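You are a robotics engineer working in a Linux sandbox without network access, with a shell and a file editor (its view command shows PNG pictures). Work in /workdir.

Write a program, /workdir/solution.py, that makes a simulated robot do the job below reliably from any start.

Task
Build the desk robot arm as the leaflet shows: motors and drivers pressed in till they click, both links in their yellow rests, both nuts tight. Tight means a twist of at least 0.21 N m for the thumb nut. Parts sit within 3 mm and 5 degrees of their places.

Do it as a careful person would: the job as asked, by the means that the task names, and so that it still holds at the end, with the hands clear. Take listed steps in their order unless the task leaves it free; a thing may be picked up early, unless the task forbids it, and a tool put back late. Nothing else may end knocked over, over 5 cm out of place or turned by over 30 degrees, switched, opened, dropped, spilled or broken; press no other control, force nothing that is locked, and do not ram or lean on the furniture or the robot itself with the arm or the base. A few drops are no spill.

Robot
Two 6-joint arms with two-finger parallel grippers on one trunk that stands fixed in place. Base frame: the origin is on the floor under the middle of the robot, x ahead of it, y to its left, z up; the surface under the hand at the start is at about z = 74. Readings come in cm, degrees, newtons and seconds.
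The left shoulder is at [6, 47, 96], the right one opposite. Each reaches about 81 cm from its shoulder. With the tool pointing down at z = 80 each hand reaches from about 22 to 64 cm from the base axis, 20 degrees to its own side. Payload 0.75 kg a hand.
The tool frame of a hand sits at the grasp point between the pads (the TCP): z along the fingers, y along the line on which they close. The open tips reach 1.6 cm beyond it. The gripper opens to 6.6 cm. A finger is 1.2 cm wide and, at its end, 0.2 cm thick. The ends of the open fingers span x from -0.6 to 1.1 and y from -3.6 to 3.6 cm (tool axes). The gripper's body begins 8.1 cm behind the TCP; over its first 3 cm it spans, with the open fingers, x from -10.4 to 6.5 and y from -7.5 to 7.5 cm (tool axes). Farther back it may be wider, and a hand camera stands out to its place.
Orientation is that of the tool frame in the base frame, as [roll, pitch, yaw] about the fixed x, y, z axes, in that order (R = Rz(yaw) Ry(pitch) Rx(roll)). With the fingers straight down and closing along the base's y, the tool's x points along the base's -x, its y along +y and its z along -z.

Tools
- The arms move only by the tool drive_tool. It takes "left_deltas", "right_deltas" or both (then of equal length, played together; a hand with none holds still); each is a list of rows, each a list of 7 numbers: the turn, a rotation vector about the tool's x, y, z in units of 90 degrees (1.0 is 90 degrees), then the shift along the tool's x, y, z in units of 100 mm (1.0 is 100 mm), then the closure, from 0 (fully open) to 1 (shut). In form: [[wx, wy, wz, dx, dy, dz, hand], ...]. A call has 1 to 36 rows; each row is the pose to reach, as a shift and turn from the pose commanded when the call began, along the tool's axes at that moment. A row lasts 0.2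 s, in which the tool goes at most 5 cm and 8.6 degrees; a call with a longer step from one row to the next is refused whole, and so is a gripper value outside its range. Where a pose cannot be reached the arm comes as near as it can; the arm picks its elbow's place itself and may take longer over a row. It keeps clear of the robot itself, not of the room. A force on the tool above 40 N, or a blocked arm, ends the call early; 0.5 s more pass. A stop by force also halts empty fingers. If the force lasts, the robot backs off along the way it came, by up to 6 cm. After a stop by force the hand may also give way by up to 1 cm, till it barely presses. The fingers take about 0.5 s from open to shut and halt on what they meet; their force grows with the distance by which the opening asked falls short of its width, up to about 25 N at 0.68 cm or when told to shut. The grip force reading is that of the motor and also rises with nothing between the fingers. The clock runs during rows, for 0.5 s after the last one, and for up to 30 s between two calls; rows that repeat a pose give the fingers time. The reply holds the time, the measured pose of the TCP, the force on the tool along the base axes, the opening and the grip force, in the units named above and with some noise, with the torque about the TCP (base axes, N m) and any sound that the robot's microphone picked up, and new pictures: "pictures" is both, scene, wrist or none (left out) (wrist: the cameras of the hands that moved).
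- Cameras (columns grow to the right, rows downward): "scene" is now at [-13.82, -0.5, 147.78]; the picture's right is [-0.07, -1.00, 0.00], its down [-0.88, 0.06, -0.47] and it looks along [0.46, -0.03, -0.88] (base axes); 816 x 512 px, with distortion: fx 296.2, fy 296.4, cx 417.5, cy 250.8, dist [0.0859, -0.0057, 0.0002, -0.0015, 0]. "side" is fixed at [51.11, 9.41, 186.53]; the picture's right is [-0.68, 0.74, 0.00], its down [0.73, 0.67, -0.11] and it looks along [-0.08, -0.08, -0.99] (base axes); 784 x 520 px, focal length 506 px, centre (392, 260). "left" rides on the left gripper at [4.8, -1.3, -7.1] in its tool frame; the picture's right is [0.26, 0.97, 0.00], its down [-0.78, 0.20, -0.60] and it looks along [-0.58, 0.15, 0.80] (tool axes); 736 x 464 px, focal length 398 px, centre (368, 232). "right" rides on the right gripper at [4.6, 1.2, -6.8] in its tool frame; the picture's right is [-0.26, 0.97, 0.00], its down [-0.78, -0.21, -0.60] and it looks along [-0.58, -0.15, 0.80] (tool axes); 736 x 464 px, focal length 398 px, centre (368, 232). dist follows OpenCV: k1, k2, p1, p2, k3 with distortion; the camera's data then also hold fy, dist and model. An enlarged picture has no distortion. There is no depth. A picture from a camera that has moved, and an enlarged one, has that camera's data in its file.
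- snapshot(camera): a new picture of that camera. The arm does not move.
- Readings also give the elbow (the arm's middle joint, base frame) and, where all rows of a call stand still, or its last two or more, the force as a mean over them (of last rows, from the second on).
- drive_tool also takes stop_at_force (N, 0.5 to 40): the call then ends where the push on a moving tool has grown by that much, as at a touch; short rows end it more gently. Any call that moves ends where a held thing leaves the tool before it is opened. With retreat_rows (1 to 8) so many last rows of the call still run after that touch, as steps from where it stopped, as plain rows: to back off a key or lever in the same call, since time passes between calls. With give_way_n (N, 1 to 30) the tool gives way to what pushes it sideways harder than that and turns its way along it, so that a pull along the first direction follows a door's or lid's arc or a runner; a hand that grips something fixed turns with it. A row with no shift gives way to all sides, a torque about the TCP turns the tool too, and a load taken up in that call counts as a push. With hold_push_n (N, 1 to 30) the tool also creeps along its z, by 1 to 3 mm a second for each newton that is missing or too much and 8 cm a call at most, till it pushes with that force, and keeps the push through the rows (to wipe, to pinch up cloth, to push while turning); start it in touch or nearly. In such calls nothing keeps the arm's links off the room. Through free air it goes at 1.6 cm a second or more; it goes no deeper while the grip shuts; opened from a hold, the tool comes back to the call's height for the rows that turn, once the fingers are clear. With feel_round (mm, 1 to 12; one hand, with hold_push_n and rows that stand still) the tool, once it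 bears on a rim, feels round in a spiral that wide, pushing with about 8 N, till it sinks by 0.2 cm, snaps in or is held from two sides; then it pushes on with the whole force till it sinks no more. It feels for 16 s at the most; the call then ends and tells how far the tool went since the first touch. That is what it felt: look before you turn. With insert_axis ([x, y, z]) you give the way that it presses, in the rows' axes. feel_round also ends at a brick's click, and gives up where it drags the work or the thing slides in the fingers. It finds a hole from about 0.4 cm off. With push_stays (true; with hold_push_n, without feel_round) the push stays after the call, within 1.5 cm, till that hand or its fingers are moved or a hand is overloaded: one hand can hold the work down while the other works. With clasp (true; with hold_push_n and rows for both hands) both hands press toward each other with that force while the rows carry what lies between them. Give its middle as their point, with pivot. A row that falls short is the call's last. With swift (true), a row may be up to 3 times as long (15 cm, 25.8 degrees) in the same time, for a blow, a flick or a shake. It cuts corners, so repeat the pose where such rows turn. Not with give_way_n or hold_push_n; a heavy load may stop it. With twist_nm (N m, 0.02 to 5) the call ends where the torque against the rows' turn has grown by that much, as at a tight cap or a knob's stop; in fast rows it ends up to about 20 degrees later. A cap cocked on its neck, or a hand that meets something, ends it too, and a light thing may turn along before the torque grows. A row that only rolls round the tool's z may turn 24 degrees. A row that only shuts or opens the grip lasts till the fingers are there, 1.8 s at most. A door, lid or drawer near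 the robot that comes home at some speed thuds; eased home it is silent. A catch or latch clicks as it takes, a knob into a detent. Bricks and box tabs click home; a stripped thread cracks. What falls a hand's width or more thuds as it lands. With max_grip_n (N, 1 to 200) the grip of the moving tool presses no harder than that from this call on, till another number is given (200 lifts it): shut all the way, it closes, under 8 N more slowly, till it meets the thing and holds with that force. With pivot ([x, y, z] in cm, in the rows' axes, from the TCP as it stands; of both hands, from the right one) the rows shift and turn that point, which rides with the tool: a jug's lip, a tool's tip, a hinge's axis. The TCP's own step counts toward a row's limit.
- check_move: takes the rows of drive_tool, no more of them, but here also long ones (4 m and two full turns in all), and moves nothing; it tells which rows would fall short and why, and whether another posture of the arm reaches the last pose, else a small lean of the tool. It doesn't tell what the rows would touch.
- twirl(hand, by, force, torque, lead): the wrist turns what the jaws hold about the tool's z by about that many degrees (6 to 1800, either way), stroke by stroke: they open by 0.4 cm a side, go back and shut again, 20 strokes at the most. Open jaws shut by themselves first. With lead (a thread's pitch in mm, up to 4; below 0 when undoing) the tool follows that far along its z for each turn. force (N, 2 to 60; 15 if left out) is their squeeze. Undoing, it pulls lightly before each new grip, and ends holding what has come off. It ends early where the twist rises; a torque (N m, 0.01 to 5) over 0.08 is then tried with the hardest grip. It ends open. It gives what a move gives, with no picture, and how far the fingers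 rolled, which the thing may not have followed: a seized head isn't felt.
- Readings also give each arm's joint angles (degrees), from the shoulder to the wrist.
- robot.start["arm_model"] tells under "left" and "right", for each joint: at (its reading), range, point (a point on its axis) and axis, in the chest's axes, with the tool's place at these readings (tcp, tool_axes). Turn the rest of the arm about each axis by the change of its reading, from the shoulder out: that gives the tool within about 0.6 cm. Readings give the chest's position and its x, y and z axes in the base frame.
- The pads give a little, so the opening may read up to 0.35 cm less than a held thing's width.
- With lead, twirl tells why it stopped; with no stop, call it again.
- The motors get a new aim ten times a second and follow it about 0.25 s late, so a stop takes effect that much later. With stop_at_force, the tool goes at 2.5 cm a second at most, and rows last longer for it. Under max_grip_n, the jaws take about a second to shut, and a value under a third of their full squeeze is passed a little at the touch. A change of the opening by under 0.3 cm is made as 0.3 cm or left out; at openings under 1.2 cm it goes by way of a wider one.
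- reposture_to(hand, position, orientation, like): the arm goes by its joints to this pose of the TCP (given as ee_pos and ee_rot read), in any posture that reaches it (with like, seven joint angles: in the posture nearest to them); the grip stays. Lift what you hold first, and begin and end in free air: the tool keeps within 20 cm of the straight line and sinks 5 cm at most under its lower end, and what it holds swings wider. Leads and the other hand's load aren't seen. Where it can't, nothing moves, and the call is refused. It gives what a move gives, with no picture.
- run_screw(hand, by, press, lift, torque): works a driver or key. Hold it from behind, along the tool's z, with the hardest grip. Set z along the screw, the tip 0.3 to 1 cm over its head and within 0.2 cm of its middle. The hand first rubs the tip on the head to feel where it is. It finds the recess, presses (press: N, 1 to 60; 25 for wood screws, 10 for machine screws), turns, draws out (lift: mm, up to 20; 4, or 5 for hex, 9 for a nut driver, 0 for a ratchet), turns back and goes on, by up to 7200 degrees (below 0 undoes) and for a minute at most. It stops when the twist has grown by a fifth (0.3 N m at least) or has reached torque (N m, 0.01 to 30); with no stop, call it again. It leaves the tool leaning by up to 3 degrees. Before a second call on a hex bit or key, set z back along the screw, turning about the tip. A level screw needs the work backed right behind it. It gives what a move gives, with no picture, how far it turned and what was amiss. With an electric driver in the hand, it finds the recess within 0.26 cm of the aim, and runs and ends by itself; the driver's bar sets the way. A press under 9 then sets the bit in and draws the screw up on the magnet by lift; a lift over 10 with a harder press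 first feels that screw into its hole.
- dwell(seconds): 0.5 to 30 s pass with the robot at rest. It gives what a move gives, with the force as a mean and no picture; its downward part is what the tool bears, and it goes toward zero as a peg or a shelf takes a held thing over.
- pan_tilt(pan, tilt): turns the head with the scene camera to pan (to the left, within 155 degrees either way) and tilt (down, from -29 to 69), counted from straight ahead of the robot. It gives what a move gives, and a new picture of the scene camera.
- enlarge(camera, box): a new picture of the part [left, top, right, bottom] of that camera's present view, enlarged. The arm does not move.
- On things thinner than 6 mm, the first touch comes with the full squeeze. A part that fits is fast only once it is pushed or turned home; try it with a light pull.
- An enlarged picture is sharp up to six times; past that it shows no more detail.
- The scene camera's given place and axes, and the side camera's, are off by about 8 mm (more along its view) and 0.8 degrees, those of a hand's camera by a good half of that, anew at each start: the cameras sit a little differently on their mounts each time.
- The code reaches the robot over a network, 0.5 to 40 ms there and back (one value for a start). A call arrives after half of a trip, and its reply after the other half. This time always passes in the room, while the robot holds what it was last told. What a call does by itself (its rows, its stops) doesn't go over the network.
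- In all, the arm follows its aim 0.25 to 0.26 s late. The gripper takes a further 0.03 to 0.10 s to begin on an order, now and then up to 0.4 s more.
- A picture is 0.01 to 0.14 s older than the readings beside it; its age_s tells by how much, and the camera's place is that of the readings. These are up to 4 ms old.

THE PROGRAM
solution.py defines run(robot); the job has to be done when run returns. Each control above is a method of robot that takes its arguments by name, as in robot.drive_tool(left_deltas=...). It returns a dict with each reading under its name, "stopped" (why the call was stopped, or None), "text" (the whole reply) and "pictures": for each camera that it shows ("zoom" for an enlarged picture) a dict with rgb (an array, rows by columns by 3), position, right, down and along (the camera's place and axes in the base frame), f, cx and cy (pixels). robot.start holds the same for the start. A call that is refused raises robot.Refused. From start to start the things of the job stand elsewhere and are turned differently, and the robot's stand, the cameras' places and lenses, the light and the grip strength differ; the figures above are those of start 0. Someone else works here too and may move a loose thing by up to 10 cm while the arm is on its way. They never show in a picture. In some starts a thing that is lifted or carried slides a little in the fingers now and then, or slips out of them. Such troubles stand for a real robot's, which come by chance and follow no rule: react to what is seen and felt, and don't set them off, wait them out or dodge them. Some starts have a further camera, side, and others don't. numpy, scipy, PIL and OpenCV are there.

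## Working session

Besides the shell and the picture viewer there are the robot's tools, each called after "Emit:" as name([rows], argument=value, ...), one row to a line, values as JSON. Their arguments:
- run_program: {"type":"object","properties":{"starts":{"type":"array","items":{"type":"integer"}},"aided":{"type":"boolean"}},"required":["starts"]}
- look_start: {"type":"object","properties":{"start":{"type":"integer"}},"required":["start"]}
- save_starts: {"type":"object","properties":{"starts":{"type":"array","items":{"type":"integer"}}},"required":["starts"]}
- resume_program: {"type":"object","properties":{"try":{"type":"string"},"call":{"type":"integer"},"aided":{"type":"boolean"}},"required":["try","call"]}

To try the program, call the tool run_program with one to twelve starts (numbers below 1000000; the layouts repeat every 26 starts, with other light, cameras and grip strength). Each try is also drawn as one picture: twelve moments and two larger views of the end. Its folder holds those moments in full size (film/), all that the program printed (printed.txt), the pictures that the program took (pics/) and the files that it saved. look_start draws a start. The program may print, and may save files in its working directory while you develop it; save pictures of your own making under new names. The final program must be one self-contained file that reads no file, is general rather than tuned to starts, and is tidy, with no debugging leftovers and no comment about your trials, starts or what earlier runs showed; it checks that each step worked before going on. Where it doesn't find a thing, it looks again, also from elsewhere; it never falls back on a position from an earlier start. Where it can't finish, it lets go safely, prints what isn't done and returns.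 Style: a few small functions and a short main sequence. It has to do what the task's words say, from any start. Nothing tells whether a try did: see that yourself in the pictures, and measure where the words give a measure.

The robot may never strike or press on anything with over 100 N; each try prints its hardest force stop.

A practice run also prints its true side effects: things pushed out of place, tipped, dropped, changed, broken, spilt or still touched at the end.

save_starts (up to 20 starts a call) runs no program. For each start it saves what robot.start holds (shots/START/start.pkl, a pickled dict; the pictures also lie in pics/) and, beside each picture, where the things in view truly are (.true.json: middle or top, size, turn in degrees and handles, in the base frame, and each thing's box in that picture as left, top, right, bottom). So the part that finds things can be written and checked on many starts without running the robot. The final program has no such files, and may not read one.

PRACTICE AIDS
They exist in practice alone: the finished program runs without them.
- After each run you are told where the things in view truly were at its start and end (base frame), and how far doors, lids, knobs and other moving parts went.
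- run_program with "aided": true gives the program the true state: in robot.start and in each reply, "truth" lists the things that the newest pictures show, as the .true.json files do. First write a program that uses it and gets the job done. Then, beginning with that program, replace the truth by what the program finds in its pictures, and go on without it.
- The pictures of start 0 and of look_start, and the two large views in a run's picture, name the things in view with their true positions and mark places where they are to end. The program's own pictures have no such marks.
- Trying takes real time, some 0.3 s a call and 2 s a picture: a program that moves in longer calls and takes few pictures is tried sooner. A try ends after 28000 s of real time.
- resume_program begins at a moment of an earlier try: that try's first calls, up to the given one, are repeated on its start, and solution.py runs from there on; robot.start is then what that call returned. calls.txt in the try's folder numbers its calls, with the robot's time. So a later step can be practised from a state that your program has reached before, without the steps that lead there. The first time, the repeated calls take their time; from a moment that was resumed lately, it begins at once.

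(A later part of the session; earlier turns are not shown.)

```bash
cd /workdir; cat src/j_build.py exp/common.py exp/main.py dev/build.py dev/lib.py dev/t_sim.py
```

```text
# ---------------------------------------------------------------- putting parts in

# Where to aim, try after try, in steps of 1.1 mm: along the camera's view, in which it judges least well, and across it.
HOPS = ((0, 0), (1, 0), (-1, 0), (0, 1), (0, -1), (0, 0), (2, 0), (-2, 0), (1, 1), (-1, -1), (1, -1), (-1, 1))


def offset(arm, T):
    """Where the held part is, counted from T."""
    return (arm.tool @ arm.load.pose)[:3, 3] - T[:3, 3]


def hold_over(arm, T, height, pace=0.7, **options):
    arm.move(pose(UP * height) @ T @ inv(arm.load.pose), pace, **options)


def land(arm, T, entry):
    """Steer the held part softly down past the height of its seat's entry. Whether it has gone in."""
    hold_over(arm, T, entry + 1.0)
    hold_over(arm, T, entry + 0.6)
    arm.lead_through([np.r_[0, arm.PLAY[1], 0, arm.lead[3:]]])
    aim = offset(arm, T)[2]
    for _ in range(14):
        held, (*aside, height) = arm.tool @ arm.load.pose, offset(arm, T)
        note("    land", aim - entry, offset(arm, T) - UP * entry, arm.reply[arm.side + "_wrist_force"][2])  # DBG
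        if height < entry - 0.27 or height > aim + (0.25 if arm.reply[arm.side + "_wrist_force"][2] > 6 else 0.55):
            break
        aim = aim - 0.2 if np.hypot(*aside) < 0.06 or aim < entry + 0.1 else max(aim - 0.15, entry + 0.2)
        arm.nudge(held[:3, 3], [*(-0.6 * np.array(aside)), min(aim - height, 0)], wrap(yaw_of(T) - yaw_of(held)))
    return offset(arm, T)[2] < entry - 0.2 and np.linalg.norm(offset(arm, T)[:2]) < 0.4


def thread(arm, T):
    """Slide the held part down to T, jiggling it where it catches. Whether it got there."""
    aim, jiggles = offset(arm, T)[2], 0
    for _ in range(36):
        height = offset(arm, T)[2]
        if height < 0.25:
            return True
        if height > aim + 0.5:
            if jiggles == 3:
                break
            arm.press(10, 4, 4)
            arm.press(0)
            note("    jiggled", offset(arm, T), wrap(yaw_of(T) - yaw_of(arm.tool @ arm.load.pose)))  # DBG
            aim = offset(arm, T)[2]
            jiggles = jiggles + 1 if aim < height - 0.1 else 3
        aim = aim - 0.45
        hold_over(arm, T, aim, 0.4, touching=True)
        note("    low", aim, offset(arm, T), arm.reply[arm.side + "_wrist_force"])  # DBG
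    return False


def mesh(arm, T):
    """The large gear's hexagon cannot be seen: try it tooth by tooth. Whether it went down."""
    for turned in (0, 15, 30, -15) * 2:
        if offset(arm, T)[2] < 1:
            arm.press(0)
            hold_over(arm, pose(offset(arm, T) * [1, 1, 0]) @ T, 1.4, touching=True)
        T = pose(T[:3, 3], yaw_of(T) + turned)
        hold_over(arm, T, 1.4, touching=True)
        if thread(arm, T):
            return True
        T = T @ pose(yaw=-turned)
    return False


def press_home(arm, clicks):
    for force in (14, 22, 30, 35) if clicks else (12, 20):
        if not (clicks and arm.clicked):
            arm.press(force)
            note("    pressed", force, arm.tool[2, 3], arm.reply[arm.side + "_wrist_force"], heard(arm))  # DBG
    arm.press(0)


def screw(arm):
    """Run the nut down in strokes of the wrist and tighten it, in two grips. Whether it is tight."""
    load, seated, tight = arm.load, False, 0
    for _ in range(16):
        if not seated:
            arm.press(7)
        for parts in (2, 1):
            if not seated:
                arm.roll((135 - arm.joints[5]) / parts, twist_nm=0.15)
                seated = bool(arm.reply["stopped"])
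        arm.press(0)
        note("    stroke", arm.joints[5], arm.tool[:3, 3], arm.opening, seated)  # DBG
        if seated:
            twists = sorted(arm.roll(2) for _ in range(7))
            note("    twists", twists)  # DBG
            seated, tight = twists[-2] > 0.16, tight + (twists[-2] > 0.25)
            arm.press(0)
        if tight == 2:
            break
        arm.load = None
        arm.grip(load.grip.width + 1.0)
        for parts in (2, 1):
            arm.roll((max(arm.joints[5] - (20 if seated else 290), -150) - arm.joints[5]) / parts)
        arm.load = load
        arm.grip(0)
    return tight > 0


def in_place(T, seat):
    error = inv(seat) @ T
    note("  PLACE", error[:3, 3], lean_of(error))  # DBG
    return np.linalg.norm(error[:3, 3]) < 0.3 and lean_of(error) < 5


def put_in(bench, name, arm, T, alike):
    """One try at putting the held part in at T. Whether it is home."""
    step, arm.clicked = STEPS[name], False
    if not land(arm, T, step.entry):
        return False
    if step.kind is NUT:
        if not screw(arm):
            print(f"Not done: the {name} does not feel tight.")
        return True
    if step.entry > 1 and not (mesh if step.kind is LARGE_GEAR else thread)(arm, T):
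        return False
    clicks = step.kind in (DRIVER, TALL_MOTOR, SHORT_MOTOR)
    press_home(arm, clicks)
    note("  KIN", offset(arm, T))  # DBG
    seat = bench.sight(sight_load(arm), step.parent) @ step.seat
    placed = in_place(arm.tool @ arm.load.pose, seat)
    return arm.clicked if clicks else placed


def check_part(bench, name, arm):
    """Look whether the part has stayed in its seat."""
    view = arm.look()
    bench.sight(view)
    T = bench.base @ bench.built[name]
    fit = refine([view], bench.assembly(name), T, (0.15, 0.15, 0.2, 1.5, 1.5, 3), reaches=(8, 6, 4, 3, 2, 2))
    note("  CHECK", name, fit.share, fit.count, untwist(inv(T) @ fit.pose) * [1, 1, 1, 57, 57, 57]); keep(view, bench.assembly(name), fit.pose)  # DBG


def insert(bench, name, hold):
    """Bring the held part over its seat, line it up by sight and put it in."""
    arm, step = hold.arm, STEPS[name]
    alike, T = level(inv(bench.seat(name)) @ hold.pose, 0), hold.pose
    travel(arm, bench.terrain(), pose(UP * (step.entry + 1.3)) @ T @ inv(arm.load.pose))
    for hop in HOPS:
        T = bench.sight(sight_load(arm), step.parent) @ step.seat @ alike
        if lean_of(grasp_of(hold.grip, hold.lean) @ arm.load.pose) > 14:
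            raise Mishap(f"the {name} has swung round in the fingers")
        ahead = unit((arm.tool @ arm.mount)[:3, 2] * [1, 1, 0])
        note("  HOP", name, arm.side, hold.lean, hop, arm.joints[2])  # DBG
        if put_in(bench, name, arm, pose(0.11 * (hop[0] * ahead + hop[1] * np.cross(UP, ahead))) @ T, alike):
            let_go(arm)
            bench.built[name] = bench.built.get(step.parent, np.eye(4)) @ step.seat
            return check_part(bench, name, arm)
        probe(bench, arm, name)  # DBG
        arm.press(0)
        hold_over(arm, T, step.entry + 1.3, touching=True)
    raise Mishap(f"the {name} does not go in")


# ---------------------------------------------------------------- the job

def ways_to_give(bench, name):
    step, terrain = STEPS[name], bench.terrain()
    kind = step.kind._replace(grips=[grip for grip in step.kind.grips if grip.fine], leans=(0,) if step.kind is NUT else step.kind.leans)
    return cheapest(hold._replace(cost=hold.cost + 2 * max(abs(hold.lean) - 16, 0)) for arm in bench.arms
                    for hold in holds(terrain, arm, kind, bench.seat(name), 1.0, step.entry + 1.3, 30 * (step.kind is LARGE_GEAR)))


def move_block(bench, onward=None):
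    """Set the block with the rod aside, away from all other things, and remember the way back."""
    if not bench.lying(BLOCK):
        raise Mishap("the block is not to be seen")
    block = bench.lying(BLOCK)[0]
    swept = np.vstack([ring(r, TABLE + 1, 12, thing.pose[:2, 3]) for thing in bench.things for r in (4, 9)])
    cost, first, second = plan_shift(bench, block, onward, swept)
    if not first:
        raise Mishap("there is no way to move the block")
    bench.block_back = bench.block_back or first
    shift(bench, block, first, second)
    bench.survey()


def put_block_back(bench):
    bench.look_around(BLOCK)
    for block in bench.lying(BLOCK):
        home = bench.block_back
        takes = ways_to_take(bench.terrain(), [home.arm], block)
        cost, first, second = pair(takes, cheapest([home]))
        if not first:
            raise Mishap("there is no way to put the block back")
        shift(bench, block, first, second)


def build_on(bench, name):
    """Fetch a part for this step, by way of a handier spot if need be, and put it in its seat."""
    kind = STEPS[name].kind
    for _ in range(5):
        bench.look_around(kind)
        terrain, gives = bench.terrain(), ways_to_give(bench, name)
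        if not gives:
            raise Mishap(f"there is no way to the seat of the {name}")
        plans = [(*pair(ways_to_take(terrain, bench.arms, thing), gives), thing, True) for thing in bench.lying(kind)]
        if kind is not ROD and all(plan[0] > 24 for plan in plans):
            plans += [(*plan_shift(bench, thing, gives), thing, False) for thing in bench.lying(kind)]
        cost, first, second, thing, direct = min(plans, key=lambda plan: plan[0], default=(np.inf, None, None, None, None))
        if first and direct:
            return carry(bench, thing, first, lambda: insert(bench, name, second))
        if first:
            shift(bench, thing, first, second)
        elif kind is ROD or not bench.block_back:
            move_block(bench, gives if kind is ROD else None)
        else:
            break
    raise Mishap(f"there is no way to fetch the {name}" if bench.lying(kind) else f"the {name} is not to be seen")


def get_ready(bench):
    bench.survey()
    calibrate(bench, FAR_VIEWS)


def free_hands(bench):
    for arm in bench.arms:
        arm.load = None
        if arm.closure == 1:
            arm.press(0)
            arm.grip(arm.opening + 1.5)
            arm.move(arm.tool @ BACK, 1.2, touching=True)


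def persist(bench, work, *arguments):
    """Do the work; after a mishap, free the hands, look at everything anew and try again."""
    for attempt in range(5):
        try:
            if attempt:
                free_hands(bench)
                bench.survey()
            return work(bench, *arguments)
        except (Mishap, bench.robot.Refused) as mishap:
            print("Trying again:", mishap)
    raise Mishap("too many tries")


def run(robot):
    bench = Bench(robot)
    try:
        persist(bench, get_ready)
        persist(bench, draw_near)
        persist(bench, calibrate, NEAR_VIEWS)
        for name in STEPS:
            persist(bench, build_on, name)
        if bench.block_back:
            persist(bench, put_block_back)
    except Mishap:
        print("Not done:", ", ".join(name for name in STEPS if name not in bench.built) or "putting the block back")
    with suppress(Mishap, robot.Refused):
        free_hands(bench)
        bench.park(*bench.arms)
import pickle, time, signal, os
def watchdog(seconds):
    def ring_(*a): raise SystemExit('WATCHDOG')
    signal.signal(signal.SIGALRM, ring_); signal.alarm(seconds)
watchdog(5400)
np.set_printoptions(precision=2, suppress=True, linewidth=200)
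LOG = dict(calls=0, t=0, n=0)
def note(*a):
    with open('log.txt', 'a') as f:
        print('%d %.0f' % (LOG['calls'], LOG['t']), *('%.2f' % v if isinstance(v, float) else v for v in a), file=f)
def heard(arm):
    return '|'.join(l for l in arm.reply['text'].split('\n') if l.strip() and not l.startswith(('left_', 'right_', 't:', 'chest', 'head ', 'truth', 'stops so', 'stopped in')) and 'joints allow' not in l)[:400]
def keep(view, shape, T):
    LOG['n'] += 1
    I = cv2.resize(np.clip(view.rgb, 0, 255).astype(np.uint8), None, fx=1.5, fy=1.5, interpolation=cv2.INTER_CUBIC)
    for p in view.outline(shape, T)[1]: cv2.circle(I, (int(p[0] * 1.5), int(p[1] * 1.5)), 1, (0, 255, 255), -1)
    cv2.imwrite('v%04d.jpg' % LOG['calls'], I[::-1, ::-1, ::-1])
class Spy:
    def __init__(s, robot): s.r = robot; s.start = robot.start; s.Refused = robot.Refused
    def __getattr__(s, name):
        def call(**k):
            out = getattr(s.r, name)(**k); LOG['calls'] += 1; LOG['t'] = out.get('t', LOG['t'])
            if out.get('stopped'): note('   STOP', name, out['stopped'].split(';')[0][:200])
            for l in out.get('text', '').split('\n'):
                if l.startswith('heard') or 'out of reach' in l: note('   !!', l[:200])
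            return out
        return call
KINDS = {k.name: k for k in SEARCH_ORDER + (ROD, BLOCK, LEAFLET)}
def save_state(bench, tag):
    r = bench.robot.dwell(seconds=0.5)
    S = dict(calls=LOG['calls'], base=bench.base, eye=bench.eye, table=bench.table, built=bench.built,
             loose=[(k.name, T) for k, T in bench.things], bases=bench.bases,
             sightings=[(s.arm.side, s.joints, s.round, tuple(s.fit)) for s in bench.sightings],
             block_back=bench.block_back and (bench.block_back.arm.side, bench.block_back.lean, bench.block_back.pose),
             arms=[{k: v for k, v in vars(a).items() if k not in ('robot', 'reply')} for a in bench.arms])
    pickle.dump(S, open('state_%s.pkl' % tag.replace(' ', '_'), 'wb')); note('=====', tag, 'cpu', time.process_time())
def find_state(robot):
    import glob
    best = []
    for p in sorted(p for p in glob.glob('/workdir/runs/*/state_*.pkl') if p.split('/')[3] > '026'):
        S = pickle.load(open(p, 'rb')); err = 0
        for d in S['arms']:
            a = Arm.__new__(Arm); a.clicked = False; vars(a).update(d); a.read(robot.start); err += abs(a.joints - d['joints']).sum()
        best.append((round(err, 1), -len(best), p))
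    print('resume', min(best))
    return min(best)[2]
def load_state(robot, path):
    S = pickle.load(open(path, 'rb')); bench = Bench.__new__(Bench); LOG['calls'] = S['calls']
    bench.robot = robot; bench.arms = []
    for k in ('base', 'eye', 'table', 'built', 'bases'): setattr(bench, k, S[k])
    bench.things = [Thing(KINDS[n], T) for n, T in S['loose']]
    for d in S['arms']:
        a = Arm.__new__(Arm); a.clicked = False; vars(a).update(d); a.robot = robot; a.read(robot.start); bench.arms.append(a)
    A = {a.side: a for a in bench.arms}; b = S['block_back']
    bench.sightings = [Sighting(A[s], j, r, Fit(*f)) for s, j, r, f in S['sightings']]
    bench.block_back = b and Hold(0, A[b[0]], BLOCK.grips[0], b[1], b[2])
    return bench
def probe(bench, arm, name):
    old = arm.load, bench.base; k = offset(arm, bench.seat(name)); seat = bench.seat(name)
    try: seat = bench.sight(sight_load(arm), STEPS[name].parent) @ STEPS[name].seat
    except Mishap: pass
    note('  PROBE', name, arm.side, 'kin', k, 'seen', offset(arm, seat), 'tilt', lean_of(arm.tool @ arm.load.pose), 'ahead', (arm.tool @ arm.mount)[:2, 2])
    arm.load, bench.base = old
LAST = '@LAST@'
def run(robot):
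    robot = Spy(robot)
    try:
        if robot.start['t'] > 1:
            bench = load_state(robot, find_state(robot))
        else:
            bench = Bench(robot); persist(bench, get_ready); save_state(bench, 'ready')
            pickle.dump(dict(base=bench.base, table=bench.table, loose=[(k.name, T) for k, T in bench.things]), open('layout.pkl', 'wb'))
        if len(bench.bases) < 2:
            persist(bench, draw_near); save_state(bench, 'near'); persist(bench, calibrate, NEAR_VIEWS)
        for name in STEPS:
            if name in bench.built: continue
            save_state(bench, name)
            persist(bench, build_on, name)
            if name == LAST: break
        else:
            save_state(bench, 'end')
            if bench.block_back: persist(bench, put_block_back)
    except Mishap as trouble:
        print("Stopped:", trouble); note('Stopped', trouble)
    with suppress(Mishap, robot.Refused):
        free_hands(bench)
        bench.park(*bench.arms)
    print('built', len(bench.built), 'cpu %.0f' % time.process_time())
"""build.py            final program;  build.py EXP [LAST] [RESUME pickle]  experiment"""
import sys,glob,re
parts=[open(f).read().strip('\n') for f in sorted(glob.glob('/workdir/src/*.py'))]
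text='\n\n\n'.join(parts)+'\n'
if len(sys.argv)>1:
    text=text.replace('\ndef run(robot)','\ndef run_final(robot)').replace('print("Trying again:", mishap)','print("again:", mishap); note("AGAIN", mishap)')
    text+='\n\n'.join(open(f'/workdir/exp/{n}.py').read() for n in ('common',sys.argv[1]))
    a=sys.argv[2:]+['','']; text=text.replace('@LAST@',a[0]).replace('@RESUME@',a[1])
else:
    text=''.join(l for l in text.splitlines(True) if '# DBG' not in l)
open('/workdir/solution.py','w').write(text)
import glob,pickle,json,sys,os,time
for f in sorted(glob.glob('/workdir/src/*.py')): exec(compile(open(f).read(),f,'exec'))
np.set_printoptions(precision=2,suppress=True,linewidth=200)
from PIL import Image
class Fake:
    def __init__(s,n): s.start=pickle.load(open(f'/workdir/shots/{n}/start.pkl','rb'))
def overlay(view,shape,T,k=3,crop=True,R=2,flip=True):
    pts,uv,n=view.outline(shape,T)
    I=cv2.resize(np.clip(view.rgb,0,255).astype(np.uint8),None,fx=k,fy=k,interpolation=cv2.INTER_CUBIC)
    if len(uv)==0: return I[:200,:200]
    off,f=view.nearest_edges(uv,n,R)
    for p,g in zip(uv,f&(abs(off)<1)): cv2.circle(I,(int(p[0]*k-.5),int(p[1]*k-.5)),1,(0,255,255) if g else (255,0,255),-1)
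    if crop:
        m=8 if crop is True else crop
        a=np.maximum((uv.min(0)-m)*k,0).astype(int); b=((uv.max(0)+m)*k).astype(int); I=I[a[1]:b[1],a[0]:b[0]]
    return np.ascontiguousarray(I[::-1,::-1]) if flip else I
def tile(ims,cols=2,out='/tmp/m.png',size=None,labels=None):
    if size: ims=[cv2.resize(i,None,fx=min(size[0]/i.shape[1],size[1]/i.shape[0]),fy=min(size[0]/i.shape[1],size[1]/i.shape[0]),interpolation=cv2.INTER_AREA) for i in ims]
    w=max(i.shape[1] for i in ims); h=max(i.shape[0] for i in ims); M=np.zeros((h*((len(ims)+cols-1)//cols),w*cols,3),np.uint8)
    for k,i in enumerate(ims):
        M[k//cols*h:k//cols*h+i.shape[0],k%cols*w:k%cols*w+i.shape[1]]=i
        if labels: cv2.putText(M,str(labels[k]),(k%cols*w+3,k//cols*h+14),0,0.45,(255,255,0),1)
    Image.fromarray(M).save(out)
def stitch0(tiles):
    f,size,c=1150,(2100,900),np.array([1050,420.])
    out=np.zeros((size[1],size[0],3),np.uint8)
    for t in tiles:
        k=f/t['f']; M=np.array([[k,0,c[0]-k*t['cx']+(k-1)/2],[0,k,c[1]-k*t['cy']+(k-1)/2]])
        cv2.warpAffine(np.asarray(t['rgb']),M,size,out,cv2.INTER_CUBIC,cv2.BORDER_TRANSPARENT)
    return View(dict(rgb=out,f=f,cx=c[0],cy=c[1]),camera_pose(tiles[0]))
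def note(*a): pass
def keep(*a): pass
def load_pic(p):
    d=json.load(open(p[:-4]+'.json')); d['rgb']=np.asarray(Image.open(p).convert('RGB')); return d
def survey_view(run,k=0):
    return stitch0([load_pic(p) for p in sorted(glob.glob(f'/workdir/runs/{run}/pics/*_zoom.png'))[6*k:6*k+6]])
"""plan all steps offline on surveyed layouts"""
exec(open('/workdir/dev/lib.py').read())
KINDS = {k.name: k for k in SEARCH_ORDER + (LEAFLET,BLOCK,ROD)}
OUT=[]
def shift(bench,thing,first,second):
    OUT.append('[%s>%.0f,%.0f %s%d]'%(thing.kind.name[:7],*second.pose[:2,3],first.arm.side[0],first.lean))
    had=bench.lying(ROD)
    bench.things=[o for o in bench.things if o is not thing and not (thing.kind is BLOCK and o.kind is ROD)]+[Thing(thing.kind,second.pose)]
    if thing.kind is BLOCK and had: bench.things.append(Thing(ROD,second.pose@pose(.4*UP)))
def drag(bench,path,team): bench.base=path[-1]; OUT.append('drag%d'%len(team))
def carry(bench,thing,first,deliver):
    bench.things=[o for o in bench.things if o is not thing]; deliver()
def insert(bench,name,hold):
    st=STEPS[name]; bench.built[name]=bench.built.get(st.parent,np.eye(4))@st.seat
    OUT.append('%s%d'%(hold.arm.side[0],hold.lean))
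Bench.survey=lambda s,**k:None; Bench.park=lambda s,*a:None; Bench.look_around=lambda s,k:None
Arm.find_mount=lambda s,p:s.given_mount
for s in map(int,sys.argv[1:]):
    OUT.clear(); t0=time.time(); S=pickle.load(open(sorted(glob.glob(f'/workdir/runs/*_start{s}/layout.pkl'))[-1],'rb'))
    B=Bench(Fake(s)); B.base=S['base']; B.table=S['table']; B.things=[Thing(KINDS[n],T) for n,T in S['loose']+S.get('fixed',[])]
    if not B.lying(SHORT_MOTOR):
        t=[t for f in glob.glob(f'shots/{s}/pics/*.true.json') for t in json.load(open(f))['things'] if t['name']=='short motor'][0]
        B.things.append(Thing(SHORT_MOTOR,pose((*t['centre'][:2],74),t['yaw'])))
    try:
        draw_near(B)
        for name in STEPS: build_on(B,name)
        if B.block_back: put_block_back(B)
    except Mishap as m: OUT.append('FAIL '+str(m))
    print(s,' '.join(OUT),'%.0fs'%(time.time()-t0),flush=True)
```

```bash
cd /workdir; ls runs | tail -12; for s in 10 11 12 8 18 24 20 14; do echo "#### $s"; grep -E "=====|AGAIN|Stopped" runs/027_start$s/log.txt | cut -c1-110 | awk '{printf "%s | ", $0} END {print ""}' | sed 's/===== //g; s/cpu [0-9.]*//g'; done
```

```text
026_start6
026_start7
026_start8
026_start9
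027_start10
027_start11
027_start12
027_start14
027_start18
027_start20
027_start24
027_start8
#### 10
58 86 ready  | 81 120 AGAIN the driver is not where it was | 143 203 near  | 184 268 cup  | 275 368 first driver  | 332 418 second driver  | 384 474 shoulder bearing  | 459 551 tall motor  | 540 626 upper link  | 587 672 shoulder small gear  | 686 771 shoulder large gear  | 755 857 shoulder nut  | 870 1013 AGAIN the nut slipped out of the fingers | 910 1057 AGAIN there is no way to fetch the shoulder nut | 917 1068 AGAIN there is no way to fetch the shoulder nut | 924 1078 AGAIN there is no way to fetch the shoulder nut | 931 1090 AGAIN there is no way to fetch the shoulder nut | 931 1090 Stopped too many tries | 
#### 11
59 89 ready  | 151 220 near  | 192 285 cup  | 196 291 AGAIN the cup is not where it was | 435 482 AGAIN the cup does not go in | 626 632 first driver  | 685 688 second driver  | 780 775 shoulder bearing  | 833 844 tall motor  | 872 888 upper link  | 927 948 shoulder small gear  | 966 986 shoulder large gear  | 1028 1062 shoulder nut  | 1169 1248 elbow bearing  | 1295 1400 short motor  | 1368 1473 forearm link  | 1421 1524 elbow small gear  | 1475 1579 AGAIN the elbow small gear has swung round in the fingers | 1589 1681 elbow large gear  | 1630 1728 elbow nut  | 1753 1897 bush  | 1855 1982 rod  | 1859 1988 AGAIN the rod is not where it was | 1871 2001 AGAIN the rod is not where it was | 1883 2014 AGAIN the rod is not where it was | 1895 2027 AGAIN the rod is not where it was | 1907 2040 AGAIN the rod is not where it was | 1907 2040 Stopped too many tries | 
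#### 12
59 87 ready  | 251 346 near  | 292 409 cup  | 328 445 first driver  | 369 489 second driver  | 575 649 shoulder bearing  | 660 728 tall motor  | 692 779 AGAIN the base is not where it was | 802 881 upper link  | 859 1013 AGAIN the upper link slipped out of the fingers | 975 1267 AGAIN there is no way to fetch the upper link | 995 1316 AGAIN the upper link slipped out of the fingers | 1117 1575 AGAIN there is no way to fetch the upper link | 1233 1822 AGAIN there is no way to fetch the upper link | 1233 1822 Stopped too many tries | 
#### 8
59 86 ready  | 324 435 near  | 366 500 cup  | 430 573 first driver  | 469 614 second driver  | 529 677 AGAIN the second driver has swung round in the fingers | 615 753 shoulder bearing  | 630 774 AGAIN the bearing slipped out of the fingers | 653 800 AGAIN the bearing slipped out of the fingers | 716 859 tall motor  | 760 902 upper link  | 867 1025 AGAIN the upper link has swung round in the fingers | 924 1082 shoulder small gear  | 932 1091 AGAIN the small gear is not where it was | 1006 1172 shoulder large gear  | 1022 1193 AGAIN the large gear slipped out of the fingers | 1105 1306 shoulder nut  | 1260 1498 elbow bearing  | 1313 1557 short motor  | 1324 1574 AGAIN stopped in row 4 (right hand): the force on the tool passed its limit at 40 N (the readings ar | 1345 1607 AGAIN stopped in row 3 (right hand): the force on the tool passed its limit at 44 N (the readings ar | 1366 1637 AGAIN stopped in row 2 (right hand): the force on the tool passed its limit at 40 N (the readings ar | 1387 1667 AGAIN stopped in row 3 (right hand): the force on the tool passed its limit at 41 N (the readings ar | 1408 1697 AGAIN stopped in row 3 (right hand): the force on the tool passed its limit at 41 N (the readings ar | 1408 1697 Stopped too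 many tries | 
#### 18
59 89 ready  | 177 266 near  | 219 333 cup  | 336 444 first driver  | 362 482 AGAIN the first driver has swung round in the fingers | 427 549 AGAIN the first driver has swung round in the fingers | 463 596 AGAIN the first driver has swung round in the fingers | 496 636 AGAIN the first driver has swung round in the fingers | 560 701 AGAIN the first driver has swung round in the fingers | 560 701 Stopped too many tries | 
#### 24
58 87 ready  | 62 98 AGAIN the cup is not where it was | 179 251 near  | 221 318 cup  | 291 393 first driver  | 332 430 second driver  | 373 476 shoulder bearing  | 426 528 tall motor  | 472 571 upper link  | 521 625 shoulder small gear  | 564 664 shoulder large gear  | 636 760 shoulder nut  | 736 899 AGAIN the nut slipped out of the fingers | 777 947 AGAIN there is no way to fetch the shoulder nut | 784 958 AGAIN there is no way to fetch the shoulder nut | 791 969 AGAIN there is no way to fetch the shoulder nut | 798 981 AGAIN there is no way to fetch the shoulder nut | 798 981 Stopped too many tries | 
#### 20
59 88 ready  | 227 316 near  | 269 381 cup  | 343 446 first driver  | 383 490 second driver  | 595 689 shoulder bearing  | 646 737 tall motor  | 715 812 upper link  | 822 1038 AGAIN there is no way to fetch the upper link | 939 1286 AGAIN there is no way to fetch the upper link | 1057 1540 AGAIN there is no way to fetch the upper link | 1166 1784 AGAIN there is no way to fetch the upper link | 1286 2018 AGAIN there is no way to fetch the upper link | 1286 2018 Stopped too many tries | 
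#### 14
57 87 ready  | 82 125 AGAIN the small gear is not where it was | 176 248 near  | 218 314 cup  | 387 463 first driver  | 463 530 second driver  | 502 574 shoulder bearing  | 554 622 tall motor  | 591 658 upper link  | 649 722 shoulder small gear  | 740 797 shoulder large gear  | 816 912 shoulder nut  | 974 1113 elbow bearing  | 1050 1206 short motor  | 1212 1348 forearm link  | 1239 1378 AGAIN the forearm link has swung round in the fingers | 1321 1454 elbow small gear  | 1400 1530 elbow large gear  | 1538 1708 elbow nut  | 1694 1902 AGAIN the nut slipped out of the fingers | 1782 2036 AGAIN the elbow nut is not to be seen | 1813 2084 AGAIN the elbow nut is not to be seen | 1844 2132 AGAIN the elbow nut is not to be seen | 1875 2180 AGAIN the elbow nut is not to be seen | 1875 2180 Stopped too many tries | 
```

```bash
cd /workdir; sed -n '/===== shoulder nut/,$p' runs/027_start10/log.txt | cut -c1-170 | head -70
```

```text
755 857 ===== shoulder nut cpu 66.19
755 857 take nut left 0 [46.32 36.78]
759 862   seen 0.85 85 [ 0.15  0.21 -0.05  0.09 -0.14 -0.  ]
762 865   seen 0.89 84 [ 0.01  0.01 -0.06  0.03 -0.08  0.  ]
770 874   load 0.93 59 [ 0.07  0.04 -0.02 -0.38  0.1   0.86]
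770 874   base 0.76 635 [ 0.01 -0.02  0.01]
770 874   part upper link 0.82 256 [-0.   -0.    0.   -0.05  0.01 -0.06]
770 874   HOP shoulder nut left 0 (0, 0) 66.50
773 877     land 0.47 [0.02 0.07 0.47] -0.10
774 878     land 0.32 [ 0.06 -0.01  0.48] 2.20
775 879     land 0.20 [ 0.13 -0.06  0.41] 2.80
776 880     land 0.20 [ 0.07 -0.06  0.16] 2.40
777 880     land 0.20 [ 0.04 -0.08  0.12] 2.70
778 881     land 0.20 [-0.08  0.04 -0.05] -1.20
779 882     land 0.20 [-0.08  0.04 -0.05] 0.20
780 882     land 0.20 [-0.08  0.05 -0.1 ] -0.50
781 883     land 0.20 [-0.07  0.04 -0.1 ] -0.20
782 884     land 0.20 [-0.07  0.03 -0.1 ] 0.10
783 885     land 0.20 [ 0.11 -0.06 -0.18] 0.80
784 885     land 0.20 [ 0.11 -0.05 -0.19] 0.90
785 886     land 0.20 [ 0.02  0.   -0.18] -0.40
786 887     land 0.00 [ 0.02  0.   -0.18] 1.40
789 888   load 0.90 61 [ 0.04  0.01 -0.04  0.01 -0.85  0.29]
789 888   base 0.76 554 [0.01 0.01 0.  ]
789 888   part upper link 0.82 218 [ 0.   -0.   -0.01 -0.04  0.05 -0.06]
789 888   PROBE shoulder nut left kin [-0.    0.03  1.24] seen [-0.02  0.04  1.24] tilt 0.81 ahead [ 0.41 -0.42]
793 892   load 0.92 61 [ 0.04  0.01 -0.04 -0.05 -0.72  0.28]
793 892   base 0.76 619 [ 0.   -0.02 -0.01]
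793 892   part upper link 0.83 251 [ 0.   -0.   -0.01 -0.06  0.05 -0.05]
793 892   HOP shoulder nut left 0 (1, 0) 67.53
796 894     land 0.58 [ 0.09 -0.09  0.58] -0.20
797 895     land 0.43 [ 0.06 -0.09  0.53] 1.30
798 896     land 0.28 [-0.13  0.08  0.05] -1.80
799 897     land 0.20 [-0.07  0.03 -0.05] 0.20
800 898     land 0.20 [-0.01  0.01 -0.06] 0.30
801 898     land 0.00 [-0.01 -0.   -0.07] 1.00
802 899     land -0.20 [-0.02 -0.   -0.05] 0.80
803 900     land -0.40 [ 0.09 -0.15 -0.2 ] 2.90
804 900     land -0.60 [ 0.   -0.01 -0.64] 1.00
808 905     stroke 135.17 [33.87  6.3  85.09] 2.58 False
816 919     stroke 135.11 [33.97  6.27 85.01] 2.58 False
824 934     stroke 135.36 [34.12  6.25 85.07] 2.58 False
832 948     stroke 135.28 [34.1   6.27 85.02] 2.58 False
840 962     stroke 134.81 [34.1   6.26 85.  ] 2.58 False
848 976     stroke 135.15 [34.14  6.25 85.01] 2.58 False
856 990     stroke 135.31 [34.15  6.23 85.  ] 2.58 False
864 1004     stroke 135.04 [34.06  6.25 85.05] 2.58 False
870 1013    STOP drive_tool stopped in row 4 (left hand): the held thing left the tool
870 1013 AGAIN the nut slipped out of the fingers
881 1022 survey [36.75 -2.13] -90.46 ['nut']
881 1022 shift to [ 57. -36.]
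881 1022 take block right 24 [ 41.41 -40.71]
886 1037   seen 0.97 60 [ 0.48  0.15  0.23  0.03 -0.28 -0.18]
889 1040   seen 0.92 60 [-0.02  0.01  0.01  0.03 -0.33 -0.1 ]
897 1048   load 0.90 52 [ 0.03 -0.01  0.03  0.2  -0.11  0.35]
910 1057 survey [36.75 -2.13] -90.46 ['nut']
910 1057 AGAIN there is no way to fetch the shoulder nut
917 1068 survey [36.76 -2.13] -90.46 ['nut']
917 1068 AGAIN there is no way to fetch the shoulder nut
924 1078 survey [36.75 -2.13] -90.45 ['nut']
924 1078 AGAIN there is no way to fetch the shoulder nut
931 1090 survey [36.76 -2.13] -90.46 ['nut']
931 1090 AGAIN there is no way to fetch the shoulder nut
931 1090 Stopped too many tries
```

```bash
cd /workdir; for s in 11 8 14 24; do echo "#### $s"; grep -E "stroke|twists|HOP.*nut|=====.*nut|CHECK.*nut|AGAIN.*nut " runs/027_start$s/log.txt | cut -c1-150; done; sed -n '/===== shoulder nut/,$p' runs/027_start11/log.txt | grep -E "land|STOP" | head -20
```

```text
#### 11
1028 1062 ===== shoulder nut cpu 71.52
1043 1077   HOP shoulder nut left 0 (0, 0) 64.94
1055 1089     stroke 134.94 [33.97  6.   84.96] 2.58 False
1063 1103     stroke 134.56 [34.08  5.98 84.79] 2.58 False
1071 1117     stroke 135.04 [34.17  5.96 84.61] 2.58 False
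1079 1131     stroke 135.41 [34.19  5.96 84.45] 2.59 False
1087 1145     stroke 135.11 [34.15  5.99 84.26] 2.59 False
1095 1159     stroke 135.21 [34.2   5.97 84.06] 2.59 False
1103 1173     stroke 135.37 [34.17  5.98 83.9 ] 2.59 False
1111 1187     stroke 126.00 [34.14  6.01 83.74] 2.59 True
1118 1194     twists [0.05, 0.06, 0.07, 0.08, 0.1, 0.1, 0.11]
1126 1205     stroke -78.63 [34.01  5.96 83.72] 2.59 True
1133 1212     twists [0.05, 0.06, 0.07, 0.07, 0.07, 0.08, 0.1]
1141 1221     stroke -108.99 [34.06  5.95 83.7 ] 2.58 True
1148 1228     twists [0.2, 0.23, 0.24, 0.24, 0.25, 0.27, 0.27]
1154 1234     stroke -128.84 [34.06  5.92 83.71] 2.60 True
1161 1240     twists [0.24, 0.25, 0.27, 0.29, 0.3, 0.32, 0.35]
1168 1246   CHECK shoulder nut 0.65 85 [ 0.06 -0.06  0.2   0.9   0.16 -0.  ]
1630 1728 ===== elbow nut cpu 106.72
1646 1748   HOP elbow nut right 0 (0, 0) 42.24
1661 1762     stroke 134.97 [40.   -4.31 88.64] 2.58 False
1669 1776     stroke 135.29 [40.   -4.4  88.54] 2.58 False
1677 1789     stroke 135.27 [40.01 -4.34 88.59] 2.58 False
1685 1803     stroke 135.02 [39.98 -4.31 88.53] 2.58 False
1693 1816     stroke 135.36 [39.98 -4.29 88.47] 2.59 False
1701 1830     stroke 135.10 [39.99 -4.36 88.36] 2.59 False
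1709 1843     stroke 134.90 [40.01 -4.36 88.17] 2.58 False
1717 1857     stroke 134.80 [40.   -4.33 88.06] 2.59 False
1725 1869     stroke 47.90 [39.95 -4.46 88.03] 2.58 True
1732 1876     twists [0.05, 0.11, 0.21, 0.23, 0.32, 0.39, 0.41]
1738 1882     stroke 26.17 [39.88 -4.55 87.86] 2.63 True
1745 1889     twists [0.14, 0.22, 0.31, 0.33, 0.37, 0.37, 0.4]
1752 1895   CHECK elbow nut 0.80 85 [-0.01  0.06 -0.14  0.3   0.01  0.  ]
#### 8
1105 1306 ===== shoulder nut cpu 109.11
1126 1329   HOP shoulder nut left 0 (0, 0) 69.90
1143 1342   HOP shoulder nut left 0 (1, 0) 70.42
1156 1354     stroke 135.22 [33.59  7.19 84.97] 2.61 False
1164 1368     stroke 135.13 [33.62  7.19 84.84] 2.57 False
1172 1381     stroke 135.20 [33.67  7.18 84.72] 2.57 False
1180 1395     stroke 134.69 [33.61  7.17 84.65] 2.61 False
1188 1408     stroke 134.99 [33.61  7.16 84.55] 2.61 False
1196 1421     stroke 135.43 [33.66  7.15 84.45] 2.61 False
1204 1435     stroke 135.07 [33.58  7.17 84.28] 2.61 False
1212 1449     stroke 135.05 [33.58  7.18 84.14] 2.61 False
1219 1459     stroke -105.34 [33.62  7.23 84.04] 2.57 True
1226 1466     twists [0.17, 0.17, 0.21, 0.21, 0.21, 0.22, 0.24]
1232 1472     stroke -124.40 [33.55  7.15 84.03] 2.61 True
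1239 1478     twists [0.24, 0.24, 0.27, 0.29, 0.3, 0.32, 0.36]
1245 1484     stroke -142.86 [33.55  7.11 84.05] 2.71 True
1252 1491     twists [0.15, 0.17, 0.18, 0.22, 0.27, 0.27, 0.28]
1259 1497   CHECK shoulder nut 0.96 85 [-0.08  0.05 -0.1   0.93  0.55 -0.  ]
#### 14
816 912 ===== shoulder nut cpu 65.58
835 937   HOP shoulder nut left 0 (0, 0) 68.83
853 953     stroke 134.91 [33.83  6.92 85.01] 2.59 False
861 966     stroke 135.04 [33.9   6.92 85.  ] 2.59 False
869 979     stroke 135.42 [33.94  6.91 85.03] 2.59 False
877 993     stroke 135.20 [33.92  6.9  84.99] 2.59 False
885 1006     stroke 135.13 [34.04  6.87 85.03] 2.59 False
893 1020     stroke 134.97 [34.03  6.87 85.  ] 2.59 False
901 1033     stroke 135.02 [34.04  6.89 84.93] 2.59 False
909 1047     stroke 135.29 [34.1   6.88 84.96] 2.59 False
916 1057     stroke -105.35 [33.68  6.64 85.04] 2.57 True
923 1064     twists [0.16, 0.26, 0.3, 0.31, 0.33, 0.34, 0.37]
929 1070     stroke -122.43 [33.86  6.83 85.01] 2.67 True
936 1076     twists [-0.15, -0.14, -0.11, -0.1, -0.01, -0.01, 0.02]
944 1084     stroke -142.51 [33.84  6.7  84.99] 2.67 True
951 1091     twists [-0.18, -0.13, -0.12, -0.08, -0.06, -0.06, -0.02]
959 1099     stroke -147.32 [33.93  7.55 84.91] 2.59 True
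966 1105     twists [0.15, 0.18, 0.32, 0.33, 0.37, 0.43, 0.44]
973 1111   CHECK shoulder nut 0.95 85 [-0.08  0.   -0.15  0.55  0.29  0.  ]
1538 1708 ===== elbow nut cpu 102.21
1582 1760   HOP elbow nut right 0 (0, 0) 38.21
1599 1773   HOP elbow nut right 0 (1, 0) 37.64
1619 1788   HOP elbow nut right 0 (-1, 0) 37.56
1632 1800     stroke 135.19 [39.92 -3.58 88.46] 2.59 False
1640 1813     stroke 135.11 [39.91 -3.6  88.5 ] 2.59 False
1648 1827     stroke 134.93 [39.89 -3.54 88.46] 2.59 False
1656 1840     stroke 135.42 [39.9  -3.62 88.48] 2.59 False
1664 1854     stroke 134.91 [39.92 -3.63 88.31] 2.59 False
1672 1867     stroke 135.22 [39.91 -3.64 88.2 ] 2.59 False
1680 1880     stroke 135.03 [39.94 -3.62 88.22] 2.59 False
1688 1893     stroke 134.59 [39.93 -3.5  88.54] 2.57 False
1694 1902 AGAIN the nut slipped out of the fingers
1782 2036 AGAIN the elbow nut is not to be seen
1813 2084 AGAIN the elbow nut is not to be seen
1844 2132 AGAIN the elbow nut is not to be seen
1875 2180 AGAIN the elbow nut is not to be seen
#### 24
636 760 ===== shoulder nut cpu 66.77
655 778   HOP shoulder nut left 0 (0, 0) 67.60
674 794     stroke 135.23 [34.74  6.74 85.29] 2.57 False
682 808     stroke 135.04 [34.74  6.7  85.17] 2.59 False
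690 821     stroke 134.71 [34.67  6.68 85.1 ] 2.59 False
698 834     stroke 134.57 [34.69  6.69 85.18] 2.59 False
706 848     stroke 135.37 [34.64  6.68 85.1 ] 2.59 False
714 861     stroke 135.41 [34.58  6.66 85.06] 2.59 False
722 875     stroke 135.09 [34.61  6.66 84.98] 2.59 False
730 888     stroke 135.28 [34.68  6.63 85.05] 2.59 False
736 899 AGAIN the nut slipped out of the fingers
1046 1080     land 0.45 [ 0.02 -0.02  0.45] 2.00
1047 1081     land 0.25 [-0.02 -0.04  0.22] 0.70
1048 1082     land 0.05 [ 0.02 -0.05  0.2 ] 2.10
1049 1082     land -0.15 [-0.01  0.02 -0.23] 1.00
1050 1083     land -0.35 [-0.02  0.02 -0.25] 2.90
1051 1084     land -0.55 [-0.02  0.   -0.45] 2.20
1110 1186    STOP drive_tool stopped in row 9 (left hand): the torque grew by the amount asked
1125 1204    STOP drive_tool stopped in row 6 (left hand): the torque grew by the amount asked
1140 1220    STOP drive_tool stopped in row 3 (left hand): the torque grew by the amount asked
1240 1349     land 0.62 [-0.09 -0.08  0.62] 2.70
1241 1349     land 0.47 [-0.08 -0.1   0.58] -0.80
1242 1350     land 0.32 [-0.08 -0.08  0.47] 0.30
1243 1351     land 0.20 [0.12 0.02 0.16] 1.50
1244 1352     land 0.20 [0.08 0.08 0.06] -1.60
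1245 1352     land 0.20 [ 0.02  0.15 -0.  ] -1.00
1246 1353     land 0.20 [ 0.    0.11 -0.1 ] -1.30
1247 1354     land 0.20 [-0.02 -0.08 -0.11] 1.50
1248 1355     land 0.20 [-0.02 -0.07 -0.12] 0.60
1249 1355     land 0.20 [-0.02 -0.07 -0.14] 0.50
1250 1356     land 0.20 [-0.08  0.11 -0.2 ] -2.30
```

```bash
cd /workdir; ls runs/027_start10 | head -80 | tr '\n' ' '; cat runs/027_start10/printed.txt | tail -20; sed -n 800,830p runs/027_start10/calls.txt | cut -c1-250
```

```text
calls.txt film film.png layout.pkl log.txt pics printed.txt solution.py state_cup.pkl state_first_driver.pkl state_near.pkl state_ready.pkl state_second_driver.pkl state_shoulder_bearing.pkl state_shoulder_large_gear.pkl state_shoulder_nut.pkl state_shoulder_small_gear.pkl state_tall_motor.pkl state_upper_link.pkl v0062.jpg v0065.jpg v0072.jpg v0081.jpg v0095.jpg v0098.jpg v0106.jpg v0188.jpg v0191.jpg v0205.jpg v0217.jpg v0220.jpg v0228.jpg v0237.jpg v0240.jpg v0248.jpg v0268.jpg v0274.jpg v0280.jpg v0283.jpg v0296.jpg v0307.jpg v0311.jpg v0325.jpg v0331.jpg v0338.jpg v0341.jpg v0351.jpg v0358.jpg v0362.jpg v0377.jpg v0383.jpg v0390.jpg v0393.jpg v0401.jpg v0420.jpg v0424.jpg v0452.jpg v0458.jpg v0467.jpg v0470.jpg v0478.jpg v0489.jpg v0493.jpg v0512.jpg v0516.jpg v0533.jpg v0539.jpg v0545.jpg v0548.jpg v0558.jpg v0580.jpg v0586.jpg v0594.jpg v0597.jpg v0606.jpg v0626.jpg v0628.jpg v0632.jpg v0648.jpg v0650.jpg again: the driver is not where it was
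again: the nut slipped out of the fingers
again: there is no way to fetch the shoulder nut
again: there is no way to fetch the shoulder nut
again: there is no way to fetch the shoulder nut
again: there is no way to fetch the shoulder nut
Stopped: too many tries
built 8 cpu 116
800 897.6 s drive_tool
801 898.3 s drive_tool
802 899.0 s drive_tool
803 899.8 s drive_tool
804 900.5 s drive_tool
805 901.4 s drive_tool
806 902.9 s drive_tool
807 904.5 s drive_tool
808 905.4 s drive_tool
809 906.9 s drive_tool
810 909.3 s drive_tool
811 911.6 s drive_tool
812 912.7 s drive_tool
813 913.6 s drive_tool
814 916.0 s drive_tool
815 918.3 s drive_tool
816 919.2 s drive_tool
817 920.8 s drive_tool
818 923.1 s drive_tool
819 925.4 s drive_tool
820 926.5 s drive_tool
821 927.4 s drive_tool
822 930.6 s drive_tool
823 933.0 s drive_tool
824 933.9 s drive_tool
825 935.5 s drive_tool
826 937.8 s drive_tool
827 940.1 s drive_tool
828 941.2 s drive_tool
829 942.2 s drive_tool
830 944.9 s drive_tool
```

```bash
cd /workdir; sed -n '/===== cup/,/===== first/p' runs/027_start11/log.txt | grep -vE "  base|  load" | cut -c1-150 | head -120
```

```text
192 285 ===== cup cpu 46.75
192 285 take cup right 8 [ 36.47 -28.41]
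196 291   seen 0.00 92 [ 0.    0.    0.   -0.01 -0.    0.  ]
196 291 AGAIN the cup is not where it was
204 294 survey [36.99 -2.56] -90.84 ['short motor']
204 294 take cup right 8 [ 33.25 -33.38]
208 303   seen 0.82 93 [-0.02 -0.15  0.06  0.05 -0.04  0.  ]
211 305   seen 0.84 91 [ 0.01 -0.02  0.01  0.05 -0.12  0.  ]
219 315   HOP cup right 8 (0, 0) 93.82
222 318     land 0.63 [0.08 0.09 0.63] 1.50
223 319     land 0.48 [0.1  0.11 0.59] 2.90
224 319     land 0.33 [0.14 0.08 0.43] 2.40
225 320     land 0.20 [ 0.06 -0.02  0.16] 1.80
226 321     land 0.20 [ 0.05 -0.03  0.14] 1.10
227 322     land 0.20 [-0.04  0.03  0.12] 2.40
228 322     land 0.00 [-0.08 -0.02  0.04] 4.40
229 323     land -0.20 [-0.06 -0.03  0.03] 8.40
230 324     land -0.40 [-0.03 -0.01  0.01] 17.70
232 325   PROBE cup right kin [-0.03 -0.01  0.41] seen [-0.04  0.16  0.46] tilt 0.55 ahead [0.47 0.51]
236 328   HOP cup right 8 (1, 0) 94.16
239 330     land 0.61 [0.16 0.21 0.61] 1.30
240 331     land 0.46 [0.1  0.13 0.53] 1.60
241 332     land 0.31 [0.02 0.05 0.35] 2.40
242 333     land 0.11 [-0.03 -0.03  0.13] 2.20
243 333     land -0.09 [-0.06 -0.07  0.03] 6.70
244 334     land -0.29 [-0.04 -0.06  0.02] 12.60
246 335   PROBE cup right kin [0.04 0.02 0.42] seen [-0.03  0.2   0.47] tilt 0.61 ahead [0.47 0.5 ]
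250 338   HOP cup right 8 (-1, 0) 94.19
253 341     land 0.63 [0.1  0.25 0.63] 2.60
254 341     land 0.48 [0.02 0.14 0.53] 0.70
255 342     land 0.33 [-0.01  0.13  0.45] 2.20
256 343     land 0.20 [ 0.09 -0.03  0.25] 2.30
257 344     land 0.20 [ 0.09 -0.03  0.19] 3.20
258 344     land 0.20 [-0.02  0.    0.07] 3.00
259 345     land 0.00 [-0.02  0.02  0.04] 2.50
260 346     land -0.20 [-0.03 -0.01  0.03] 7.70
261 347     land -0.40 [-0.01  0.01  0.02] 14.90
263 348   PROBE cup right kin [-0.09 -0.07  0.42] seen [-0.17  0.1   0.48] tilt 0.30 ahead [0.47 0.5 ]
267 351   HOP cup right 8 (0, 1) 93.81
270 354     land 0.60 [-0.02  0.08  0.6 ] 0.70
271 354     land 0.45 [0.04 0.09 0.54] 2.50
272 355     land 0.30 [-0.07 -0.06  0.1 ] 1.90
273 356     land 0.20 [-0.06 -0.07  0.07] 0.70
274 357     land 0.20 [-0.06 -0.07  0.07] 2.00
275 357     land 0.20 [0.14 0.16 0.1 ] 1.40
276 358     land 0.20 [-0.02 -0.06  0.06] 2.20
277 359     land 0.20 [-0.02 -0.06  0.06] 1.30
278 360     land 0.20 [-0.02 -0.01  0.06] 2.20
279 360     land 0.00 [0.02 0.05 0.08] 2.40
280 361     land -0.20 [ 0.12  0.16 -0.  ] 2.80
281 362     land -0.40 [ 0.13  0.16 -0.  ] 8.80
283 363   PROBE cup right kin [0.05 0.24 0.4 ] seen [-0.01  0.41  0.46] tilt 0.23 ahead [0.48 0.5 ]
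287 366   HOP cup right 8 (0, -1) 93.61
290 368     land 0.55 [0.13 0.05 0.55] 1.50
291 369     land 0.40 [ 0.   -0.09  0.4 ] 1.30
292 370     land 0.25 [ 0.03 -0.11  0.31] 1.40
293 371     land 0.20 [0.17 0.13 0.3 ] 2.00
294 372     land 0.20 [-0.13 -0.06  0.03] 2.10
295 372     land 0.20 [-0.12 -0.06  0.02] 4.10
296 373     land 0.20 [0.03 0.09 0.03] 5.60
297 374     land 0.20 [0.03 0.09 0.03] 5.60
298 375     land 0.20 [0.02 0.1  0.02] 5.60
299 376     land 0.20 [0.02 0.09 0.02] 5.00
300 376     land 0.20 [0.02 0.09 0.02] 4.10
301 377     land 0.20 [-0.01  0.05  0.04] 3.20
302 378     land 0.00 [-0.01  0.01  0.04] 2.90
303 378     land -0.20 [-0.01 -0.02  0.03] 4.40
306 380   PROBE cup right kin [ 0.1  -0.08  0.42] seen [0.01 0.08 0.47] tilt 0.21 ahead [0.47 0.5 ]
310 384   HOP cup right 8 (0, 0) 93.95
313 386     land 0.60 [0.15 0.04 0.6 ] 1.80
314 387     land 0.45 [0.15 0.03 0.58] 2.60
315 387     land 0.30 [0.06 0.05 0.28] 3.80
316 388     land 0.20 [-0.04 -0.09  0.05] 2.50
317 389     land 0.20 [-0.03 -0.09  0.05] 3.80
318 390     land 0.20 [-0.03 -0.08  0.04] 4.70
319 390     land 0.20 [-0.03 -0.07  0.05] 3.60
320 391     land 0.20 [-0.01 -0.05  0.04] 5.30
321 392     land 0.00 [-0.01 -0.04  0.04] 9.20
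322 393     land -0.20 [-0.01 -0.04  0.03] 11.10
323 393     land -0.40 [0.11 0.09 0.01] 14.30
325 394   PROBE cup right kin [0.11 0.09 0.41] seen [0.04 0.29 0.48] tilt 0.97 ahead [0.47 0.5 ]
329 398   HOP cup right 8 (2, 0) 93.91
332 400     land 0.56 [ 0.1  -0.01  0.56] 1.80
333 401     land 0.41 [0.15 0.02 0.52] 2.40
334 402     land 0.26 [0.03 0.03 0.23] 2.50
335 402     land 0.06 [0.02 0.03 0.04] 2.70
336 403     land -0.14 [0.02 0.03 0.02] 3.80
337 404     land -0.34 [0.03 0.03 0.01] 12.00
339 405   PROBE cup right kin [0.18 0.19 0.41] seen [0.13 0.37 0.47] tilt 0.17 ahead [0.47 0.5 ]
343 408   HOP cup right 8 (-2, 0) 93.55
346 410     land 0.33 [-0.12 -0.21  0.33] 1.50
347 411     land 0.20 [-0.18 -0.17  0.16] 2.00
348 412     land 0.20 [0.06 0.18 0.19] 1.80
349 413     land 0.20 [0.08 0.15 0.18] 1.30
350 414     land 0.20 [ 0.04 -0.03  0.16] 1.60
351 414     land 0.00 [ 0.04 -0.02  0.14] 2.00
352 415     land -0.20 [0.04 0.06 0.04] 4.00
353 416     land -0.40 [0.07 0.1  0.03] 12.60
355 417   PROBE cup right kin [-0.08 -0.06  0.43] seen [-0.18  0.07  0.47] tilt 0.19 ahead [0.48 0.5 ]
359 420   HOP cup right 8 (1, 1) 93.83
362 422     land 0.58 [0.1  0.15 0.58] 2.20
363 423     land 0.43 [-0.05 -0.01  0.43] 2.60
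364 424     land 0.23 [-0.02 -0.03  0.34] 2.30
365 425     land 0.03 [0.07 0.05 0.02] 5.40
366 426     land -0.17 [0.1 0.1 0. ] 11.50
367 426     land -0.37 [0.11 0.1  0.  ] 12.30
369 427   PROBE cup right kin [0.1  0.25 0.4 ] seen [0.04 0.43 0.46] tilt 0.37 ahead [0.48 0.51]
373 431   HOP cup right 8 (-1, -1) 94.21
376 433     land 0.60 [0.1  0.17 0.6 ] 1.60
377 434     land 0.45 [-0.04  0.    0.46] 2.60
378 435     land 0.25 [-0.07 -0.02  0.31] 2.20
379 435     land 0.20 [-0.09 -0.07  0.2 ] 2.20
380 436     land 0.20 [-0.09 -0.1   0.13] 1.60
381 437     land 0.20 [-0.05  0.03  0.14] 1.80
382 438     land 0.20 [0.13 0.03 0.15] 3.10
383 438     land 0.20 [0.07 0.07 0.1 ] 0.30
384 439     land 0.20 [0.06 0.07 0.09] 1.40
385 440     land 0.20 [0.06 0.07 0.09] 1.50
386 440     land 0.20 [-0.04  0.1   0.07] 1.00
387 441     land 0.20 [-0.   -0.06  0.04] 1.00
```

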